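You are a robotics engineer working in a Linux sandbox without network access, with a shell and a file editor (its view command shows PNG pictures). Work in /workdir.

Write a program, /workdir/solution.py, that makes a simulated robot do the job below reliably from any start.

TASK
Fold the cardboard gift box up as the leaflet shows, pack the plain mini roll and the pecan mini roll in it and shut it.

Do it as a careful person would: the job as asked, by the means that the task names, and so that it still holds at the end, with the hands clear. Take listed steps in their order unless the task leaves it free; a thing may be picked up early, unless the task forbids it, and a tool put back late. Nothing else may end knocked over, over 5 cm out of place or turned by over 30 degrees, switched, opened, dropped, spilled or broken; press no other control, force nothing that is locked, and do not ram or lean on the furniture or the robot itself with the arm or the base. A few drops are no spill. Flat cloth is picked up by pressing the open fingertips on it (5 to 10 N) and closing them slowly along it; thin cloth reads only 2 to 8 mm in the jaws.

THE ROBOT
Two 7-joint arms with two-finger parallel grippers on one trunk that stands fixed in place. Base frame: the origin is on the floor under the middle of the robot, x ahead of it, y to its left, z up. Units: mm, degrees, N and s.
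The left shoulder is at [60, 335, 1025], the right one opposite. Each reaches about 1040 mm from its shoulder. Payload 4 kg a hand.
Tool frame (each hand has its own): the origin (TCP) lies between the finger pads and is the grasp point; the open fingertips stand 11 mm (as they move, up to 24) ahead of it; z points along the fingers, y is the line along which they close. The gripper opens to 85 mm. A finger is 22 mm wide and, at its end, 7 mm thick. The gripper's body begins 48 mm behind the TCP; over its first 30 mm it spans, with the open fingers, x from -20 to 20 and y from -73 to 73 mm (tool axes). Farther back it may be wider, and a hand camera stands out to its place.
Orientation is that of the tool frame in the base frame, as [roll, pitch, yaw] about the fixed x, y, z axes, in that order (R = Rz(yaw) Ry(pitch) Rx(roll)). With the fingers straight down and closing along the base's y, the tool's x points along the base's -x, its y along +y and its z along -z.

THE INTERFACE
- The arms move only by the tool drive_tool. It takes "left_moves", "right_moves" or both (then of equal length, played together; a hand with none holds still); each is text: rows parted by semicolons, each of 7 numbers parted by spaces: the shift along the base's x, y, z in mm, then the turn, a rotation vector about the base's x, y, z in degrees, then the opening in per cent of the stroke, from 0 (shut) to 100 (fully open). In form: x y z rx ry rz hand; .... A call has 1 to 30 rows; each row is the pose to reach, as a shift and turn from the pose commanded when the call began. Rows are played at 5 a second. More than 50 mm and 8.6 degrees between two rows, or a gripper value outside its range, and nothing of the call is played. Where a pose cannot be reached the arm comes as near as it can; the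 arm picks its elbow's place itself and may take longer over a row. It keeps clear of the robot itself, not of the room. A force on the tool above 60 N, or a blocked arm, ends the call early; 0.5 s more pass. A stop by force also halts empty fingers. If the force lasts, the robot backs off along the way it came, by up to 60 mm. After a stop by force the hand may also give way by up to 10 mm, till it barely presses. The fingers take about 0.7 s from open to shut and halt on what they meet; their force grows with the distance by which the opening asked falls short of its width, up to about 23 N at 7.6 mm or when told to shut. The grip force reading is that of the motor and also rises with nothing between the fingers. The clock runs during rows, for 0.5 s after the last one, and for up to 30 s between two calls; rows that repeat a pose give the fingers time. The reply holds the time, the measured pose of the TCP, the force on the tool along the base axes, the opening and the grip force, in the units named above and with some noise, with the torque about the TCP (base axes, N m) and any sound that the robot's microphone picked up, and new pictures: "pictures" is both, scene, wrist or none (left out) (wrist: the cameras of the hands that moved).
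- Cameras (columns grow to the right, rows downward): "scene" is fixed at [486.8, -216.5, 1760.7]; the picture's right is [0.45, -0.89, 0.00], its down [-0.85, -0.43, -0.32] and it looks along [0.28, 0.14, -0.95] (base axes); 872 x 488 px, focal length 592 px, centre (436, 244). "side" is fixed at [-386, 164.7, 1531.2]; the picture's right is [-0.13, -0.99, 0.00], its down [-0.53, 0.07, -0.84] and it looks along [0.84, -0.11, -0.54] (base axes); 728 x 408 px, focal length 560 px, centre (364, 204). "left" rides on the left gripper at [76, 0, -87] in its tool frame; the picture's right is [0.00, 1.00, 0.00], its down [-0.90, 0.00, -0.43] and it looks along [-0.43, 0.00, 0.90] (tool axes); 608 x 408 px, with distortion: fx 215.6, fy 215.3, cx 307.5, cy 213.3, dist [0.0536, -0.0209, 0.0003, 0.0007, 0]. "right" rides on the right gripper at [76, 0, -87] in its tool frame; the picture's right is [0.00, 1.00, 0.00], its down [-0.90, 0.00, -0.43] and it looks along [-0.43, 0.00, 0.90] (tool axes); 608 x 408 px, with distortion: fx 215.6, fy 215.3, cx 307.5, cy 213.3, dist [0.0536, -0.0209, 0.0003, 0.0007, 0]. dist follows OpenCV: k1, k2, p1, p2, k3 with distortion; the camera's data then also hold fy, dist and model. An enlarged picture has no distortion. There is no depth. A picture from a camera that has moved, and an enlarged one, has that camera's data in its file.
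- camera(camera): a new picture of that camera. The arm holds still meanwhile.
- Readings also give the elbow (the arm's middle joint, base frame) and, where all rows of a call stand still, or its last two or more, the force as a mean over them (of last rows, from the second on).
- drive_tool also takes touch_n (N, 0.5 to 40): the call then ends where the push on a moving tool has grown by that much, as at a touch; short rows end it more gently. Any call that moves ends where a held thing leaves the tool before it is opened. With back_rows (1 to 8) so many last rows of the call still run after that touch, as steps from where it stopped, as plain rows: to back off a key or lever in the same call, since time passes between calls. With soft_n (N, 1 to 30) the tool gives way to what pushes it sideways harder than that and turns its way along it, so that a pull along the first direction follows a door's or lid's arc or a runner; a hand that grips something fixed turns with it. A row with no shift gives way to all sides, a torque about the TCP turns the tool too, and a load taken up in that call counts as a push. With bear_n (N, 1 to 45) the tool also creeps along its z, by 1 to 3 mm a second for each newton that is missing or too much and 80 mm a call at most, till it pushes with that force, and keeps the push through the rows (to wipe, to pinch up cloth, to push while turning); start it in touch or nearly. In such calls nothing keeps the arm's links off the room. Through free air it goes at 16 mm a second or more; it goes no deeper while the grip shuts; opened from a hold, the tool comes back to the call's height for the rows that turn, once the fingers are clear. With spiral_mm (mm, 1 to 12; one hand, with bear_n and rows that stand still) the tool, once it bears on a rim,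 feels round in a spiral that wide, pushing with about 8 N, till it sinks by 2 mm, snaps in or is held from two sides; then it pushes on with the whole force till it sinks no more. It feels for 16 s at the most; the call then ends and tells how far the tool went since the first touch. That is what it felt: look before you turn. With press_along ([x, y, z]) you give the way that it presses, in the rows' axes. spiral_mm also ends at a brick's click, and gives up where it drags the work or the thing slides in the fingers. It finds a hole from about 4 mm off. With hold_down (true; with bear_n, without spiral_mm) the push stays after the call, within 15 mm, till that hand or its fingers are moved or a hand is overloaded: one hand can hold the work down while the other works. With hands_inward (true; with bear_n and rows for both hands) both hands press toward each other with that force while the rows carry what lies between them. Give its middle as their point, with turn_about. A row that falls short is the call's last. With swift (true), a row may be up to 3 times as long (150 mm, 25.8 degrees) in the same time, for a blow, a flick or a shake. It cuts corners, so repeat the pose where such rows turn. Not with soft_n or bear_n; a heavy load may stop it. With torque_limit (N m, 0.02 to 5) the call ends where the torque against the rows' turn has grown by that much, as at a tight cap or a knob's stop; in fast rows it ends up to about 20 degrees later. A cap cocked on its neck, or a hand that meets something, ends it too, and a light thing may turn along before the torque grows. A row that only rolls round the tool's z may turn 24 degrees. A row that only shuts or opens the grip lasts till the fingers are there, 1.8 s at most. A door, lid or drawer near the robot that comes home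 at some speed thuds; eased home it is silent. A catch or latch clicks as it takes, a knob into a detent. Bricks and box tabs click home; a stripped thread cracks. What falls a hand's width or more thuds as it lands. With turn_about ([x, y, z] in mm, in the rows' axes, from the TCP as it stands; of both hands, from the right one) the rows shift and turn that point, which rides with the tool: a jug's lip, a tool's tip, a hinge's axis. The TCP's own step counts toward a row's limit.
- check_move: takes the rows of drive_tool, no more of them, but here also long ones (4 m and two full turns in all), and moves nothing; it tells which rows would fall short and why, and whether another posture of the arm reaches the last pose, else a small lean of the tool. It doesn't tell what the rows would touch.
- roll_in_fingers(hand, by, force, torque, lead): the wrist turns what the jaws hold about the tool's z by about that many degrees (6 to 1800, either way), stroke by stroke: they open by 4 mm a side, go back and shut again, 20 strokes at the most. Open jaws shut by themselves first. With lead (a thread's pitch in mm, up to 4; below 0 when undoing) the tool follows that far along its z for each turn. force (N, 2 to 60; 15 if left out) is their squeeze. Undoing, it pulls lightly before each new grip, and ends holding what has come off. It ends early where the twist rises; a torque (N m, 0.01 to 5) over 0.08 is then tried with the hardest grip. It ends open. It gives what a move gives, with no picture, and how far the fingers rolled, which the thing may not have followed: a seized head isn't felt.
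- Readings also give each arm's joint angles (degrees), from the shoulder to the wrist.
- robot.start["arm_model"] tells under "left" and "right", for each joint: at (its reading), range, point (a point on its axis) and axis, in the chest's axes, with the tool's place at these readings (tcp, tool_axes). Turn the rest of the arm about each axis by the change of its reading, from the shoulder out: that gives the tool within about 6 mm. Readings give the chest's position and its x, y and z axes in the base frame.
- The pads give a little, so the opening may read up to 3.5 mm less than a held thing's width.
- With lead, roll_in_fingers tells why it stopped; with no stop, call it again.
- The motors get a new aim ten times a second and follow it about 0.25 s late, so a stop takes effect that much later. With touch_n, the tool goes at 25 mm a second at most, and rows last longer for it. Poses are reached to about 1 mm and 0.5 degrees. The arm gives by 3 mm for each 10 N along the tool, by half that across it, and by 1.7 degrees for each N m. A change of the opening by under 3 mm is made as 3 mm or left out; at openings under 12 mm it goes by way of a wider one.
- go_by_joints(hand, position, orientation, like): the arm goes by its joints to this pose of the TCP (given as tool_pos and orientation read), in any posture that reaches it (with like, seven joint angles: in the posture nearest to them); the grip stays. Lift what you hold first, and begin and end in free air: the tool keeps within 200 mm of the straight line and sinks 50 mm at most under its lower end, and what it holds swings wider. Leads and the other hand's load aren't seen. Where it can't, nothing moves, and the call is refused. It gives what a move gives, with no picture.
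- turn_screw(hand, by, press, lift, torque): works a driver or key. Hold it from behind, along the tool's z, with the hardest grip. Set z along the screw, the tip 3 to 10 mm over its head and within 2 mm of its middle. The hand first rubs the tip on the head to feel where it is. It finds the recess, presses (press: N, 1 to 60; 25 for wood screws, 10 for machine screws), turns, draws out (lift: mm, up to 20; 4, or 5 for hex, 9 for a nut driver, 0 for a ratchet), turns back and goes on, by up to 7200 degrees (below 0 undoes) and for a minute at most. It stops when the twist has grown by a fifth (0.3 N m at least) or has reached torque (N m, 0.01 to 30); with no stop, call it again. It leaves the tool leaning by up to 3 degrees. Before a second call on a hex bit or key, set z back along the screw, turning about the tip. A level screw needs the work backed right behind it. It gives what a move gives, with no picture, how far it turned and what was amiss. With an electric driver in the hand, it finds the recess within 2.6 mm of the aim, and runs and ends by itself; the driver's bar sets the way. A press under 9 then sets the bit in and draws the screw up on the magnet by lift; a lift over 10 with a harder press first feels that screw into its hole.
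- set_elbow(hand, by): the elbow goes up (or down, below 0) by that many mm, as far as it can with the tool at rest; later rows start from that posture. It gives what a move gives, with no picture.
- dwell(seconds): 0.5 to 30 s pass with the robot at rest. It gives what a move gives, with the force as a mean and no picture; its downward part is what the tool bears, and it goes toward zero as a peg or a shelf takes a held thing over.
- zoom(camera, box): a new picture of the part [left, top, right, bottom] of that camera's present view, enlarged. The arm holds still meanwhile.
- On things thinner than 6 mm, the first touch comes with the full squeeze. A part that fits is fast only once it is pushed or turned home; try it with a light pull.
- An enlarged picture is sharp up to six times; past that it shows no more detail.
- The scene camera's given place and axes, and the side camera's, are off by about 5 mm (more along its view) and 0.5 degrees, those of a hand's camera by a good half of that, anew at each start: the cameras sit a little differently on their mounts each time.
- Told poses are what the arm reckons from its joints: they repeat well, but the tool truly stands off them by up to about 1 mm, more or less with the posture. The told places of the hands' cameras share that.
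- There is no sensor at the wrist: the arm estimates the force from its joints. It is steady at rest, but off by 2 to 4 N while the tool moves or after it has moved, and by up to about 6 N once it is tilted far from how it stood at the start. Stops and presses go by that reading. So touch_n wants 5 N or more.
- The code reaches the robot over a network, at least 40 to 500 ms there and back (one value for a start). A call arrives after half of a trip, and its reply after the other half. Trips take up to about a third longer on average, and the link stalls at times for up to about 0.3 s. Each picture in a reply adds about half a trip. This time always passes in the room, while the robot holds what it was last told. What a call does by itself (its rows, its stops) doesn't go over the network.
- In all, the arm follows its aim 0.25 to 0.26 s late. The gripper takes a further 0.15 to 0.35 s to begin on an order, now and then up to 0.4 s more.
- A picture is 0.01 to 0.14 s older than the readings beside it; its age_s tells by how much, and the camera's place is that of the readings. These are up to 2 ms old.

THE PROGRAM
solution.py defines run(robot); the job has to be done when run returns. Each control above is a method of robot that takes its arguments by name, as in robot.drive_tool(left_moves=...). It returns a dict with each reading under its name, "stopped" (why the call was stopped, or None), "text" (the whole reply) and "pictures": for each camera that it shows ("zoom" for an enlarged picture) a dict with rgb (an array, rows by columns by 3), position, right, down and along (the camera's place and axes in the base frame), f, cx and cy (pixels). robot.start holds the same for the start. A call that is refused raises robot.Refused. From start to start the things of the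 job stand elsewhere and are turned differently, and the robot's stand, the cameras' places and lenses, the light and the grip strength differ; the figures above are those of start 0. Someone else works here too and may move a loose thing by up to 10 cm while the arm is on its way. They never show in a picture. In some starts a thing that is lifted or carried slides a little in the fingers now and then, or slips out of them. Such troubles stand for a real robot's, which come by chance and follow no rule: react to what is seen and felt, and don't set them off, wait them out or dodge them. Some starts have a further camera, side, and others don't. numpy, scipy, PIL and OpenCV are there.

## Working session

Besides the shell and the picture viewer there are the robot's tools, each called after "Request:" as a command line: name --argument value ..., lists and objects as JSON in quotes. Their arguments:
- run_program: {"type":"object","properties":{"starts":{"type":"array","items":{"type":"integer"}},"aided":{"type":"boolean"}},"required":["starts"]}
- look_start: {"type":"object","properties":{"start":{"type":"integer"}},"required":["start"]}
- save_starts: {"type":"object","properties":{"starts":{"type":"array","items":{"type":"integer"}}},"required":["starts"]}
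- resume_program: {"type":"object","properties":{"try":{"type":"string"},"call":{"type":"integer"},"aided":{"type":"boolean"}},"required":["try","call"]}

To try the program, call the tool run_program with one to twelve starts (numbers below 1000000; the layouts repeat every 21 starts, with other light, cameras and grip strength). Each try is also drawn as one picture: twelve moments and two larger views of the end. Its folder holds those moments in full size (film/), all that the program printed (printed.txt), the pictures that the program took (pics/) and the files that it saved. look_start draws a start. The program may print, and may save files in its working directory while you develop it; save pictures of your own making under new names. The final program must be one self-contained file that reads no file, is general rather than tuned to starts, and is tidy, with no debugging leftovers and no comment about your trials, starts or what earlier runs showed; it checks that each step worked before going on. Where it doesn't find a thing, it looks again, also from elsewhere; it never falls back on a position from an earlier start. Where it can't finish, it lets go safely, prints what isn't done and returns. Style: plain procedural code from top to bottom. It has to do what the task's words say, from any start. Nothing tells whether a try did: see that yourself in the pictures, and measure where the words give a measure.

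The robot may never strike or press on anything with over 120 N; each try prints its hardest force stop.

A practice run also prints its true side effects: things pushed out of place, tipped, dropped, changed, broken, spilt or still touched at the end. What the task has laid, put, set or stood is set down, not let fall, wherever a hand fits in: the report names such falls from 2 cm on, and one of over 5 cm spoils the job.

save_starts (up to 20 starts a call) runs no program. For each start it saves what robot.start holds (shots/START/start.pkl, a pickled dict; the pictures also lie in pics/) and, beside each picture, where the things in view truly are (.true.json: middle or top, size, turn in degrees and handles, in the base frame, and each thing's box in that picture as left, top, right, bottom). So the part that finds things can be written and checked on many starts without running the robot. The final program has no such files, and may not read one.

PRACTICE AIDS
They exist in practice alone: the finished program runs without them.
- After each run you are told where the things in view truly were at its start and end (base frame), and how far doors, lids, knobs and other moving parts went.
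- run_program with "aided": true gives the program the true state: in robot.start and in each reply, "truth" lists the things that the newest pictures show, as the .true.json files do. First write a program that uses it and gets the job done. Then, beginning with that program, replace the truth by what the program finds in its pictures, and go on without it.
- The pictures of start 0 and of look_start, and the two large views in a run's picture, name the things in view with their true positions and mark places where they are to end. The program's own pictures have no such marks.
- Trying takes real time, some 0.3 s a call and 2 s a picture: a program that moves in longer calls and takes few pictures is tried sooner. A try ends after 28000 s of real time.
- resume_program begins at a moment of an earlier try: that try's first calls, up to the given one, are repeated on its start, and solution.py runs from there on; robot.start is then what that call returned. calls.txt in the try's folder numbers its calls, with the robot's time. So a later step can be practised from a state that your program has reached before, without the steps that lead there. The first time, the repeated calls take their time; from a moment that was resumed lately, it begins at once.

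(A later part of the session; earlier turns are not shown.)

```bash
cd /workdir; ls; wc -l lib/*.py; cat mk.sh last.sh; cat lib/a_base.py
```

```text
fake.py
last.sh
lib
log.txt
mk.sh
my
pics
runs
shots
solution.py
src
start0
  299 lib/a_base.py
   50 lib/b_box.py
  106 lib/c_plan.py
  143 lib/d_ops.py
   59 lib/x_dev.py
  657 total
#!/bin/bash
# usage: mk.sh main.py [start for the dry run]
cd /workdir; cat lib/[a-w]_*.py lib/x_dev.py $1 > solution.py
if [ -n "$2" ]; then python fake.py $2 > /tmp/fake.txt 2>&1; if grep -qE 'Traceback|TROUBLE' /tmp/fake.txt; then tail -12 /tmp/fake.txt | cut -c1-220; mv solution.py /tmp/bad.py; else tail -1 /tmp/fake.txt; fi; fi
#!/bin/bash
cd /workdir; d=$(ls -dt runs/* | head -1); echo $d $(tail -1 $d/calls.txt); cat $d/log.txt | grep -Ev "${1:-^XX}"; tail -2 $d/printed.txt
import itertools

import cv2
import numpy as np
from scipy.optimize import least_squares
from scipy.spatial import cKDTree
from scipy.spatial.transform import Rotation

HANDS = ("left", "right")
OTHER = {"left": "right", "right": "left"}
X, Y, Z = np.eye(3)
TABLE = 740.0

# What is known of the robot and the room while the job runs.
state = {}


class Trouble(Exception):
    """A step cannot be carried out."""


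# ---------------------------------------------------------------- poses (4 x 4 matrices)

def unit(vector):
    vector = np.asarray(vector, float)
    return vector / np.linalg.norm(vector)


def shift(x=0.0, y=0.0, z=0.0):
    pose = np.eye(4)
    pose[:3, 3] = x, y, z
    return pose


def turn(axis, degrees, about=(0, 0, 0)):
    pose = np.eye(4)
    pose[:3, :3] = cv2.Rodrigues(unit(axis) * np.radians(degrees))[0]
    pose[:3, 3] = about - pose[:3, :3] @ about
    return pose


def aim(point, along, across):
    """The pose at a point whose z runs along one direction and whose y runs across."""
    along = unit(along)
    across = unit(across - along * np.dot(across, along))
    pose = shift(*point)
    pose[:3, :3] = np.column_stack([np.cross(across, along), across, along])
    return pose


def carry(pose, points):
    return np.asarray(points, float) @ pose[:3, :3].T + pose[:3, 3]


def flat_pose(x, y, yaw):
    return shift(x, y, TABLE) @ turn(Z, yaw)


def yaw_of(pose):
    return np.degrees(np.arctan2(pose[1, 0], pose[0, 0]))


def turn_between(first, second):
    """The rotation vector, in degrees, that takes one pose to another."""
    return np.degrees(Rotation.from_matrix(second[:3, :3] @ first[:3, :3].T).as_rotvec())


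def between(first, second, step=45.0, swing=8.0):
    """Poses on the straight way from one pose to another, without the first."""
    way, spin = second[:3, 3] - first[:3, 3], turn_between(first, second)
    count = int(max(1, np.ceil(np.linalg.norm(way) / step), np.ceil(np.linalg.norm(spin) / swing)))
    parts = np.arange(1, count + 1)[:, None] / count
    poses = np.tile(first, (count, 1, 1))
    poses[:, :3, 3] += parts * way
    poses[:, :3, :3] = Rotation.from_rotvec(parts * np.radians(spin)).as_matrix() @ first[:3, :3]
    return list(poses)


# ---------------------------------------------------------------- the arms

UPPER_ARM, FOREARM, WRIST_TO_TCP = 420.8, 314.4, 309.5
SHOULDER = {"left": np.array([60.0, 335, 1025]), "right": np.array([60.0, -335, 1025])}
REACH = 724.0
STROKE = 85.0
PAD = 22.0
HALF_TURN = turn(Z, 180)

# Balls (x, y, z, radius in the tool frame) that cover a hand; the first six ride with the fingers.
HAND_BALLS = np.array([
    [0, 4, 8, 13], [0, -4, 8, 13], [0, 9, -20, 17], [0, -9, -20, 17], [0, 40, -56, 24], [0, -40, -56, 24],
    [0, 0, -62, 28], [0, 0, -98, 44], [0, 0, -138, 46], [0, 0, -180, 48], [0, 0, -225, 48],
    [0, 0, -270, 50], [0, 0, -310, 56], [79, 0, -97, 30], [45, 0, -118, 24], [63, 24, -152, 38],
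    [63, -24, -152, 38], [-50, 0, -102, 24]], float)
BALL_TRAVEL = np.array([.5, -.5, .5, -.5, .17, -.17] + [0] * 12)
RADII = np.concatenate([HAND_BALLS[:, 3], [48] * 4, [60], [54] * 5])


def tip(opening):
    """How far the fingertips stand ahead of the TCP."""
    return float(np.interp(opening, [0, 20, 40, 60, 70, 85], [24.3, 23.9, 22.0, 18.3, 15.8, 11.0]))


def posture(hand, poses):
    """With the elbow up: wrist, elbow, the wrist's distance, and the elbow's and wrist's angles."""
    wrist = poses[:, :3, 3] - WRIST_TO_TCP * poses[:, :3, 2]
    way = wrist - SHOULDER[hand]
    distance = np.linalg.norm(way, axis=1, keepdims=True)
    way = way / distance
    span = np.clip(distance, 150, UPPER_ARM + FOREARM - 1)
    ahead = (UPPER_ARM ** 2 - FOREARM ** 2 + span ** 2) / (2 * span)
    side = np.cross(Z, way)
    side /= np.linalg.norm(side, axis=1, keepdims=True)
    upper = ahead * way + np.sqrt(UPPER_ARM ** 2 - ahead ** 2) * np.cross(way, side)
    lower = (span * way - upper) / FOREARM
    local = np.stack([np.cross(side, lower), side, lower], 1) @ poses[:, :3, :3]
    angles = np.degrees([np.arccos(np.clip((upper * lower).sum(1) / UPPER_ARM, -1, 1)),
                         np.arctan2(local[:, 1, 2], local[:, 0, 2]),
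                         np.arccos(np.clip(local[:, 2, 2], -1, 1)),
                         np.arctan2(-local[:, 2, 1], local[:, 2, 0])]).T
    return wrist, SHOULDER[hand] + upper, distance[:, 0], angles


def balls(hand, poses, opening):
    """Centres (poses x balls x 3) of the balls that cover the whole arm."""
    poses = np.reshape(poses, (-1, 4, 4))
    wrist, elbow = posture(hand, poses)[:2]
    local = HAND_BALLS[:, :3] + np.multiply.outer(opening, np.outer(BALL_TRAVEL, Y))
    parts = np.arange(1, 6)[:, None] / 5
    return np.concatenate([local @ poses[:, :3, :3].transpose(0, 2, 1) + poses[:, None, :3, 3],
                           wrist[:, None] + parts * (elbow - wrist)[:, None],
                           elbow[:, None] + parts * (SHOULDER[hand] - elbow)[:, None]], 1)


def arm_gap(first, second):
    """The least room between two arms, over all the poses of each."""
    first, second = first.reshape(-1, 3), second.reshape(-1, 3)
    squares = (first ** 2).sum(1)[:, None] + (second ** 2).sum(1) - 2 * first @ second.T
    radii = np.resize(RADII, len(first))[:, None] + np.resize(RADII, len(second))
    return (np.sqrt(np.maximum(squares, 0)) - radii).min()


def block_gap(centres, block, radii=RADII):
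    """The least room between balls and a block, given as its pose and its two corners."""
    pose, low, high = block
    local = (centres - pose[:3, 3]) @ pose[:3, :3]
    outside = np.maximum(np.maximum(low - local, local - high), 0)
    return (np.linalg.norm(outside, axis=-1) - radii).min()


def strain(hand, poses, opening=0.0, blocks=None):
    """How badly an arm manages a run of poses: below 1 with ease, from 10 on not at all."""
    poses = np.reshape(poses, (-1, 4, 4))
    distance, angles = posture(hand, poses)[2:]
    angles = np.degrees(np.unwrap(np.radians(angles), axis=0))
    centres = balls(hand, poses, opening)
    blocks = state["blocks"].values() if blocks is None else blocks
    spare = [(REACH - distance.max()) / 25, (140 - angles[:, 0].max()) / 15, (150 - abs(angles[:, 1]).max()) / 30,
             (116 - angles[:, 2].max()) / 12, (angles[:, 2].min() - 12) / 15, (174 - abs(angles[:, 3]).max()) / 20,
             ((centres[:, 4:, 2] - RADII[4:]).min() - TABLE) / 8]
    spare += [(block_gap(centres, block) - 10) / 30 for block in blocks]
    return sum(map(shortfall, spare))


def shortfall(spare):
    """The cost of a margin: nothing from 1 up, 10 and more once it is used up."""
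    return 0.0 if spare >= 1 else 3 * (1 - spare) ** 2 if spare >= 0 else 10 - spare


# ---------------------------------------------------------------- driving

def call(control, **arguments):
    reply = getattr(state["robot"], control)(**arguments)
    state["reply"].update(reply)
    return reply


def measured(hand):
    pose = shift(*state["reply"][hand + "_tool_pos"])
    pose[:3, :3] = Rotation.from_euler("xyz", state["reply"][hand + "_orientation"], degrees=True).as_matrix()
    return pose


def force(hand):
    return np.array(state["reply"][hand + "_contact_force"])


def width(hand):
    return state["reply"][hand + "_grip_width"]


def drive(paths, openings=None, step=45.0, swing=8.0, may_stop=False, **options):
    """Take one hand or both through poses, with one opening (mm) a hand or one for each pose."""
    rows = {}
    for hand, poses in paths.items():
        wanted = np.broadcast_to((openings or {}).get(hand, state["opening"][hand]), len(poses))
        last, rows[hand] = state["aim"][hand], []
        for pose, opening in zip(poses, wanted):
            rows[hand] += [(part, opening) for part in between(last, pose, step, swing)]
            last = pose
    count = max(map(len, rows.values()))
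    for first in range(0, count, 30):
        moves = {}
        for hand in rows:
            start = state["aim"][hand]
            part = [rows[hand][min(i, len(rows[hand]) - 1)] for i in range(first, min(count, first + 30))]
            moves[hand + "_moves"] = ";".join(
                " ".join("%.2f" % n for n in (*(pose - start)[:3, 3], *turn_between(start, pose), opening / STROKE * 100))
                for pose, opening in part)
            state["aim"][hand], state["opening"][hand] = part[-1]
        reply = call("drive_tool", pictures="none", **moves, **options)
        short = "out of reach" in reply["text"]
        if reply["stopped"] or short or "bear_n" in options:
            for hand in rows:
                state["aim"][hand] = measured(hand)
        if short or reply["stopped"] and not may_stop:
            raise Trouble("a move ended early: %s" % (reply["stopped"] or "out of reach"))
        if reply["stopped"]:
            break
    return reply


def move(hand, *poses, opening=None, **options):
    return drive({hand: poses}, None if opening is None else {hand: opening}, **options)


def grip(hand, opening):
    """Open or shut the fingers where the hand stands."""
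    return move(hand, *[state["aim"][hand]] * 3, opening=opening)


def nudge(hand, way, **options):
    return move(hand, shift(*way) @ state["aim"][hand], **options)


def swing_over(hand, first, second):
    """Poses from one to another, rolled the way round that the wrist allows."""
    axis = np.cross(first[:3, 2], second[:3, 2]) + 1e-9 * X
    tilt = np.degrees(np.arccos(np.clip(first[:3, 2] @ second[:3, 2], -1, 1)))
    roll = yaw_of(np.linalg.inv(turn(axis, tilt) @ first) @ second)
    ends = posture(hand, np.array([first, second]))[3]
    change = ends[1, 3] - ends[0, 3] + (ends[1, 1] - ends[0, 1]) * np.cos(np.radians(ends[:, 2].mean()))
    roll += 360 * np.round((change - roll) / 360)
    way = second[:3, 3] - first[:3, 3]
    count = int(max(1, np.ceil(np.linalg.norm(way) / 42), np.ceil(np.hypot(tilt, roll) / 7.8)))
    poses = [turn(axis, tilt * k / count) @ first @ turn(Z, roll * k / count) for k in range(1, count + 1)]
    for k, pose in enumerate(poses, 1):
        pose[:3, 3] = first[:3, 3] + way * k / count
    return poses


def route(hand, goal, opening):
    """The best way through free air to a pose, and its cost."""
    start = state["aim"][hand]
    other = balls(OTHER[hand], state["aim"][OTHER[hand]], state["opening"][OTHER[hand]])
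    blocks = [*state["blocks"].values(), carton_block()]
    ends = balls(hand, np.array([start, goal]), opening)
    room = min(30.0, arm_gap(ends, other) - 5)
    floor = max(strain(hand, pose, opening, blocks) for pose in (start, goal))
    toward_shoulder = unit((SHOULDER[hand] - (start + goal)[:3, 3] / 2) * [1, 1, 0])
    sideways = np.cross(Z, toward_shoulder)
    best = (np.inf, None)
    for rise, back, aside in itertools.product((0, 70, 160, 260), (0, 100, 200), (0, 120, -120)):
        detour = rise * Z + back * toward_shoulder + aside * sideways
        if np.linalg.norm(detour) / 200 > best[0]:
            continue
        stops = [start, shift(*detour) @ start, shift(*detour) @ goal, goal] if detour.any() else [start, goal]
        poses = [pose for leg in zip(stops, stops[1:]) for pose in swing_over(hand, *leg)]
        cost = np.linalg.norm(detour) / 200 + max(0, strain(hand, poses, opening, blocks) - floor)
        cost += shortfall((arm_gap(balls(hand, np.array(poses), opening), other) - room) / 40)
        best = min(best, (cost, poses), key=lambda entry: entry[0])
    return best


def travel(hand, goal, opening=None):
    """Go through free air to a pose, and keep the elbow up."""
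    opening = state["opening"][hand] if opening is None else opening
    state["aim"][hand] = measured(hand)
    cost, poses = route(hand, goal, max(opening, state["opening"][hand]))
    if cost >= 3 and np.linalg.norm((state["aim"][OTHER[hand]] - rest_pose(OTHER[hand]))[:3, 3]) > 5 \
            and OTHER[hand] not in state["busy"]:
        travel(OTHER[hand], rest_pose(OTHER[hand]))
        cost, poses = route(hand, goal, max(opening, state["opening"][hand]))
    if cost >= 10:
        raise Trouble("no free way for the %s hand" % hand)
    for first in range(0, len(poses), 15):
        move(hand, *poses[first:first + 15], opening=opening)
        raise_elbow(hand)
    state["aim"][hand] = measured(hand)


def raise_elbow(hand):
    lack = posture(hand, measured(hand)[None])[1][0, 2] - state["reply"][hand + "_elbow"][2]
    if lack > 8:
        call("set_elbow", hand=hand, by=float(lack))


def rest_pose(hand):
    side = 1 if hand == "left" else -1
    return aim((380, side * 330, 1060), -Z, -Y)
```

```bash
cd /workdir; cat lib/b_box.py lib/c_plan.py
```

```text
# ---------------------------------------------------------------- the carton
# The box frame lies on the table under the middle of the base: x runs along the back wall, y towards the lid.

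CARD = 3.0


def mirrored(half):
    return half + [(-x, y) for x, y in reversed(half)]


# Each panel: the panel it hangs on, a point of its crease, the way it extends, and its outline in the flat blank.
PANELS = {
    "base": (None, None, None, mirrored([(84, -61.6), (84, 61.7)])),
    "front wall": ("base", (0, -61.6), -Y, mirrored([(85.5, -61.6), (85.5, -110.6)])),
    "wall top": ("front wall", (0, -110.6), -Y, mirrored([(82, -110.6), (82, -117.2)])),
    "inner wall": ("wall top", (0, -117.2), -Y, mirrored([(82, -117.2), (78.5, -163.5)])),
    "back wall": ("base", (0, 61.7), Y, mirrored([(84.5, 61.7), (84.5, 110.6)])),
    "lid": ("back wall", (0, 110.6), Y, mirrored([(80, 110.6), (80, 223.8)])),
    "flap": ("lid", (0, 223.8), Y, mirrored([(75, 223.8), (63.5, 266)])),
}
SIDES = {"left": -1, "right": 1}
for _name, _s in SIDES.items():
    PANELS[_name + " side"] = ("base", (84 * _s, 0), X * _s, [
        (x * _s, y) for x, y in [(84, -58.2), (133.3, -58.2), (133.3, 58.2), (84, 58.2)]])
    PANELS[_name + " front ear"] = (_name + " side", (109 * _s, -58.2), -Y, [
        (x * _s, y) for x, y in [(87, -58.2), (87, -117.3), (121, -117.3), (131.5, -97), (131.5, -58.2)]])
    PANELS[_name + " back ear"] = (_name + " side", (109 * _s, 58.2), Y, [
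        (x * _s, y) for x, y in [(87, 58.2), (87, 116), (121, 116), (131.5, 96), (131.5, 58.2)]])
    PANELS[_name + " wing"] = ("lid", (79.5 * _s, 170), X * _s, [
        (x * _s, y) for x, y in [(80, 119), (87, 120), (95, 126), (103, 137), (112, 150), (120.5, 163),
                                 (120.5, 202.5), (80, 218.5)]])


def panel_pose(name, folds):
    """What takes a panel's points from the flat blank to their place in the box frame."""
    parent, crease, way, _ = PANELS[name]
    if parent is None:
        return np.eye(4)
    return panel_pose(parent, folds) @ turn(np.cross(way, Z), folds.get(name, 0), np.array([*crease, CARD / 2]))


def outline(name, folds, height=CARD / 2):
    return carry(panel_pose(name, folds), [(x, y, height) for x, y in PANELS[name][3]])


def carton_block():
    corners = np.concatenate([outline(name, state["folds"]) for name in PANELS])
    return state["box"], corners.min(0) - [0, 0, 50], corners.max(0)


# ---------------------------------------------------------------- who does what

def card_points(folds):
    """Points spread over all the panels."""
    points = []
    for name in PANELS:
        corners = outline(name, folds)
        rim = np.concatenate([np.linspace(a, b, 2 + int(np.linalg.norm(b - a) / 8))
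                              for a, b in zip(corners, np.roll(corners, 1, 0))])
        points += [rim, (rim + corners.mean(0)) / 2]
    return np.concatenate(points)


def holds(points, folds):
    """Poses (box frame) in which a shut fingertip presses on one of the points and clears the card."""
    card = cKDTree(card_points(folds))
    found = []
    for point, azimuth, lean, roll in itertools.product(points, range(0, 360, 30), (30, 45), (0, 180)):
        pose = (shift(*point) @ turn(Z, azimuth) @ turn(Y, lean) @ aim((-PAD / 2, 0, tip(0)), -Z, Y)
                @ turn(Z, roll))
        if (card.query(carry(pose, HAND_BALLS[2:, :3]))[0] - HAND_BALLS[2:, 3]).min() > 2:
            found.append(pose)
    return found


def best_plan(ways, opening, presses, box):
    """The cheapest (cost, worker, way, hold) among a step's ways of working and of holding."""
    best = (np.inf, None, None, None)
    for worker in HANDS:
        holder = OTHER[worker]
        held = sorted((strain(holder, box @ pose), k) for k, pose in enumerate(presses))
        for way, poses in ways.items():
            cost = strain(worker, box @ np.array(poses), opening)
            if not presses:
                best = min(best, (cost, worker, way, None), key=lambda plan: plan[0])
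                continue
            working = balls(worker, box @ np.array(poses), opening)
            for extra, k in held:
                if cost + extra >= best[0]:
                    break
                extra += shortfall((arm_gap(working, balls(holder, box @ presses[k], 0)) - 8) / 50)
                best = min(best, (cost + extra, worker, way, presses[k]), key=lambda plan: plan[0])
    return best


def above(pose, height):
    """The same pose with its fingertips at a height over the table."""
    return shift(z=height + tip(0) - pose[2, 3]) @ pose


def work(hand, *poses, **options):
    """Move a hand through poses given in the box frame."""
    return move(hand, *[state["box"] @ pose for pose in poses], **options)


def lift_clear(hand):
    """Raise a hand until its fingertips are over the carton's top."""
    lack = TABLE + carton_block()[2][2] + 50 - state["aim"][hand][2, 3]
    if lack > 0:
        nudge(hand, lack * Z)
    state["busy"].discard(hand)


def hover(pose):
    return above(pose, max(carton_block()[2][2] + 30, pose[2, 3]))


def press_on(hand, pose, newtons=28):
    """Hold the carton down with a fingertip."""
    travel(hand, state["box"] @ hover(pose), 0)
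    state["busy"].add(hand)
    work(hand, shift(z=6) @ pose)
    work(hand, shift(z=-newtons / 2) @ pose, step=5)
    state["held"] = (hand, measured(hand)[:3, 3], state["box"])


def follow_holder():
    """The carton slides with the fingertip that holds it."""
    hand, place, box = state["held"]
    state["box"] = shift(*(measured(hand)[:2, 3] - place[:2])) @ box


def prepare(ways, opening, presses=(), newtons=28):
    """Choose hands for a step, set the holding one down and bring the working one over its first pose."""
    cost, worker, way, press = best_plan(ways, opening, presses, state["box"])
    print('PLAN cost %.1f' % cost, worker, way, None if press is None else press[:3, 2:].T.round(1).tolist())
    if cost >= 10:
        explain(ways, opening, presses)
        raise Trouble("out of reach")
    travel(worker, rest_pose(worker)) if press is not None and arm_gap(
        balls(worker, state["aim"][worker], state["opening"][worker]),
        balls(OTHER[worker], state["box"] @ np.array([press, hover(press)]), 0)) < 80 else None
    if press is None:
        travel(OTHER[worker], rest_pose(OTHER[worker]))
    else:
        press_on(OTHER[worker], press, newtons)
    travel(worker, state["box"] @ hover(ways[way][0]), np.ravel(opening)[0])
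    state["busy"].add(worker)
    return worker, way


def let_go():
    for hand in HANDS:
        lift_clear(hand)
```

```bash
cd /workdir; cat lib/d_ops.py lib/x_dev.py src/e19.py
```

```text
# ---------------------------------------------------------------- folding

def raise_panel(name, along, length, peak, points):
    """Lift a panel that lies on the table by its edge, and bend it past its place so that it stays up."""
    _, crease, out, _ = PANELS[name]
    axis = np.cross(Z, out)
    origin = np.array([*crease, 0]) + along * abs(axis)

    def pad_at(roll, reach, height, opening=70):
        pose = aim(origin + reach * out + height * Z, -Z, out)
        return turn(axis, 3.5, pose[:3, 3]) @ pose @ shift(0, -opening / 2, -tip(opening)) @ turn(Z, roll)

    def pad_on(roll, angle, opening=70):
        cos, sin = np.cos(np.radians(angle)), np.sin(np.radians(angle))
        radius = length if angle < 90 else length - 11
        below = np.interp(angle, [30, 60, 80], [4, 8, 11]) if angle < 90 else 0
        return pad_at(roll, radius * cos + 1.5 * sin - 1, 1.5 + radius * sin - 1.5 * cos - below, opening)

    ways = {roll: [pad_at(roll, length + 5, 0), pad_on(roll, 102), pad_on(roll, peak, 15)] for roll in (0, 180)}
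    hand, roll = prepare(ways, (70, 70, 15), holds(points, state["folds"]))
    work(hand, pad_at(roll, length + 5, 6))
    work(hand, pad_at(roll, length + 5, -1.5), pad_at(roll, length, -1.5), step=4)
    say('near',hand)
    inward = -state["box"][:3, :3] @ out
    rises = [0, 0, 0, 0, 0, 2, *np.arange(4, 0.65 * length, 3)]
    move(hand, *[shift(z=rise) @ state["aim"][hand] for rise in rises], bear_n=15, press_along=inward.tolist())
    say('bear',hand)
    state["aim"][hand] = shift(*(4 * inward)) @ state["aim"][hand]
    follow_holder()
    work(hand, *[pad_on(roll, angle) for angle in (47, 55, 65, 75)])
    state["aim"][hand] = measured(hand)
    follow_holder()
    work(hand, *[pad_on(roll, angle) for angle in (87, 95, 102)])
    say('110',hand)
    follow_holder()
    openings = np.linspace(65, 15, 11)
    work(hand, *[pad_on(roll, 104, opening) for opening in openings], opening=openings)
    follow_holder()
    work(hand, *[pad_on(roll, angle, 15) for angle in np.linspace(110, peak, 6)])
    call("dwell", seconds=5)
    say('peak',hand)
    work(hand, *[pad_on(roll, angle, 15) for angle in np.linspace(peak, 100, 4)], pad_at(roll, 1, length + 8, 15))
    state["folds"][name] = 0.62 * (peak - 10)
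    let_go()
    say('done')


def pinch_at(point, across, roll=0):
    """Fingers down, with their tips at a point and closing along a direction."""
    return aim(point, -Z, across) @ turn(Z, roll) @ shift(z=-tip(0))


def fold_ear(side, end):
    """Pinch an ear and turn it in, past its place so that it stays there."""
    name, s, e = "%s %s ear" % (side, end), SIDES[side], 1 if end == "back" else -1
    crease = np.array([84 * s, 58.2 * e, 0])

    def pinch(roll, angle, outward=0):
        return turn(Z * s * e, angle, crease) @ pinch_at(crease + (outward * s, 36 * e, 33), X, roll)

    ways = {roll: [pinch(roll, 0, 16)] + [pinch(roll, angle) for angle in np.linspace(0, 150, 7)] for roll in (0, 180)}
    hand, roll = prepare(ways, [60] + [0] * 7, holds([(0, -130 * e, CARD), (-30 * s, -20 * e, CARD)], state["folds"]), 20)
    work(hand, pinch(roll, 0, 16))
    work(hand, *[pinch(roll, 0, outward) for outward in (16, 13, 10, 7, 4, 2, 0, 0, 0)], opening=(52, 44, 36, 28, 20, 12, 0, 0, 0))
    say('pinch',hand)
    work(hand, *[pinch(roll, angle) for angle in np.linspace(0, 150, 20)])
    call("dwell", seconds=4)
    say('peak',hand)
    work(hand, *[pinch(roll, angle) for angle in np.linspace(150, 88, 9)])
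    grip(hand, 24)
    state["folds"][name] = 88
    let_go()
    say('done')


def rock(handles, crease, angle):
    """Take the tray by a wall and tip it over a crease, so that the table bends up what lies beyond."""
    pivot = np.array([0, crease, 0.0])
    ways = {}
    for k, (point, thick) in enumerate(handles):
        for roll in (0, 180):
            ways[k, roll] = [turn(X, -np.sign(crease) * a, pivot) @ pinch_at(point, Y, roll)
                             for a in np.linspace(0, angle, 10)]
    hand, way = prepare(ways, 30)
    poses = ways[way]
    work(hand, poses[0])
    grip(hand, 0)
    say('pinch',hand)
    work(hand, *poses[:5])
    say('half',hand)
    work(hand, *poses[5:])
    call("dwell", seconds=4)
    say('peak',hand)
    work(hand, *poses[::-1])
    grip(hand, 30)
    say('down',hand)
    cheat()
    let_go()
    say('done')


def finger_at(y, z, roll, side=0):
    """Shut fingers, straight down, with the middle of their tips at a point, or one of its edges."""
    return pinch_at((0, y - side * PAD / 2, z), X, roll)


def roll_front():
    """Push the front wall up, roll the inner wall over the ears, and press its tabs into their slots."""
    def on_edge(roll, angle):
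        edge = outline("inner wall", {"front wall": angle})[1]
        return finger_at(edge[1] + 3, edge[2] - 13, roll, 1)

    def on_face(roll, top, inner, radius):
        folds = {"front wall": 90, "wall top": top, "inner wall": inner}
        point = carry(panel_pose("inner wall", folds), (0, -117.2 - radius, 0))
        return finger_at(point[1] + 1, point[2], roll, np.clip((90 - top - inner) / 20, -1, 1))

    def stroke(roll):
        start = state["folds"]["front wall"]
        poses = [shift(y=-14) @ on_edge(roll, start)] + [on_edge(roll, a) for a in np.linspace(start, 88, 10)]
        poses += [on_face(roll, top, inner, 33) for top, inner in [
            (15, 2), (30, 4), (45, 7), (60, 10), (75, 13), (85, 18), (88, 28), (90, 42), (92, 56), (94, 66)]]
        return poses

    ways = {(x, roll): [shift(x) @ pose for pose in stroke(roll)] for x in (0, -20, 20) for roll in (0, 180)}
    hand, way = prepare(ways, 0, holds([(0, 48, CARD)], state["folds"]), 36)
    poses = ways[way]
    work(hand, *poses[:6]); say('a',hand)
    work(hand, *poses[6:11]); say('upright',hand)
    work(hand, *poses[11:16]); say('over',hand)
    work(hand, *poses[16:21]); say('down',hand)
    forward = -state["box"][:3, 1]
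    move(hand, *[shift(z=rise) @ state["aim"][hand] for rise in (0,) * 10], bear_n=25, press_along=forward.tolist())
    say('home',hand)
    reply = move(hand, *[shift(z=-depth) @ state["aim"][hand] for depth in (0, 0, 2, 4, 6, 8, 10, 12, 14, 16)],
                 bear_n=10, press_along=forward.tolist())
    say('bear',hand)
    nudge(hand, -15 * forward)
    state["folds"].update({"front wall": 90, "wall top": 86, "inner wall": 94})
    let_go()
    say('done')


# ---------------------------------------------------------------- development aids
import builtins
np.set_printoptions(precision=1, suppress=True, linewidth=200)
LOG = open('log.txt', 'w')
def print(*a): builtins.print(*a, file=LOG, flush=True)
SHORT = {'left side':'LS','right side':'RS','left front ear':'LFE','right front ear':'RFE','left back ear':'LBE','right back ear':'RBE','front wall':'FW','wall top':'WT','inner wall':'IW','back wall':'BW','lid':'LID','flap':'FL','left wing':'LW','right wing':'RW'}
def truth():
    return {t['name'].replace('cardboard gift box','').replace('lid ','').strip():t for t in state['reply'].get('truth') or []}
def tfolds():
    return {n:t['now'] for n,t in truth().items() if 'now' in t}
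def tbox():
    T=truth(); M={'':(0,0),'back wall':(0,61.7),'front wall':(0,-61.6),'left side':(-84,0),'right side':(84,0)}
    A=[m for n,m in M.items() if n in T]; B=[T[n]['pivot' if n else 'centre'][:2] for n in M if n in T]
    A=np.array(A,float);B=np.array(B,float);A0=A-A.mean(0);B0=B-B.mean(0)
    a=np.degrees(np.arctan2((A0[:,0]*B0[:,1]-A0[:,1]*B0[:,0]).sum(),(A0*B0).sum())) if len(A)>2 else T['']['yaw']
    c=B.mean(0)-turn(Z,a)[:2,:2]@A.mean(0)
    return flat_pose(c[0],c[1],a)
def cheat():
    state['box']=tbox(); state['folds'].update(tfolds())
def say(tag,*hands):
    r=state['reply']; B=state['box']; T=truth(); out=[tag,'#%d'%state['calls']]
    for h in hands:
        m=measured(h)
        out.append('| %s%s e%s F%s w%.1f'%(h[0],carry(np.linalg.inv(B),m[:3,3]).round(),B[:3,:3].T@(m-state['aim'][h])[:3,3],B[:3,:3].T@force(h),width(h)))
    if '' in T:
        t=T['']; out.append('| box%s y%d t%d'%(carry(np.linalg.inv(B),t['centre']).round(),(t['yaw']-yaw_of(B)+180)%360-180,t['tilt']))
    seen=state.setdefault('said',{})
    for n,a in tfolds().items():
        if abs(a-seen.get(n,0))>1.2: out.append('%s=%.0f'%(SHORT[n],a)); seen[n]=a
    print(*out)
_call=call
def call(control,**kw):
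    r=_call(control,**kw); state['calls']+=1
    for l in r['text'].split('\n'):
        if l.startswith('heard') or 'out of reach' in l: print('   ',l[:200])
    if 'would meet' in r['text']:
        A,B=[balls(h,measured(h),width(h))[0] for h in HANDS]; D=np.linalg.norm(A[:,None]-B,axis=2)-RADII[:,None]-RADII
        print('    MEET',[(int(D.flat[k]),*map(int,np.unravel_index(k,D.shape))) for k in np.argsort(D,axis=None)[:4]],[round(posture(h,measured(h)[None])[1][0,2]-r[h+'_elbow'][2]) for h in HANDS])
    if r.get('stopped'): print('    STOP',r['stopped'][:100])
    return r
def begin(robot,calls=0):
    state.update(robot=robot,reply=dict(robot.start),blocks={},folds={},busy=set(),calls=calls)
    state['aim']={h:measured(h) for h in HANDS}
    state['opening']={h:min(85,width(h)) if width(h)>3.5 else 0 for h in HANDS}
def shot(*cams):
    for c in cams: call('camera',camera=c)
def explain(ways,opening,presses,box=None):
    box=state['box'] if box is None else box
    for w in HANDS:
        for way,poses in ways.items():
            W=box@np.array(poses); A=balls(w,W,opening).reshape(-1,3); res=[]; n=len(RADII)
            for p in presses:
                B=balls(OTHER[w],box@p,0)[0]; D=np.linalg.norm(A[:,None]-B,axis=2)-np.resize(RADII,len(A))[:,None]-RADII
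                i,j=np.unravel_index(D.argmin(),D.shape); c=strain(OTHER[w],box@p)
                res.append((round(c+shortfall((D.min()-8)/50),1),round(D.min()),int(i//n),int(i%n),int(j),round(c,1),p[:3,2].round(1).tolist(),round(p[2,0],1)))
            q=posture(w,W)
            print(w,way,'%.1f'%strain(w,W,opening),'reach %d'%q[2].max(),q[3].min(0).round(),q[3].max(0).round(),*[str(r).replace('np.float64','') for r in sorted(res)[:2]])
def run(robot):
    begin(robot,95); state['folds']={'left side':89,'right side':90,'left front ear':86,'right front ear':86,'left back ear':86,'right back ear':86,'front wall':22}; cheat()
    roll_front(); cheat()
    raise_panel('flap',0,42.2,165,[(x,y,CARD) for x in (-50,0,50) for y in (130,160)]); cheat()
    for side,s in SIDES.items():
        raise_panel(side+' wing',13,41,152,[(-50*s,180,CARD),(-25*s,135,CARD),(-50*s,135,CARD)]); cheat()
    rock([((x,-58,22),10) for x in (0,-30,30)],61.7,50)
```

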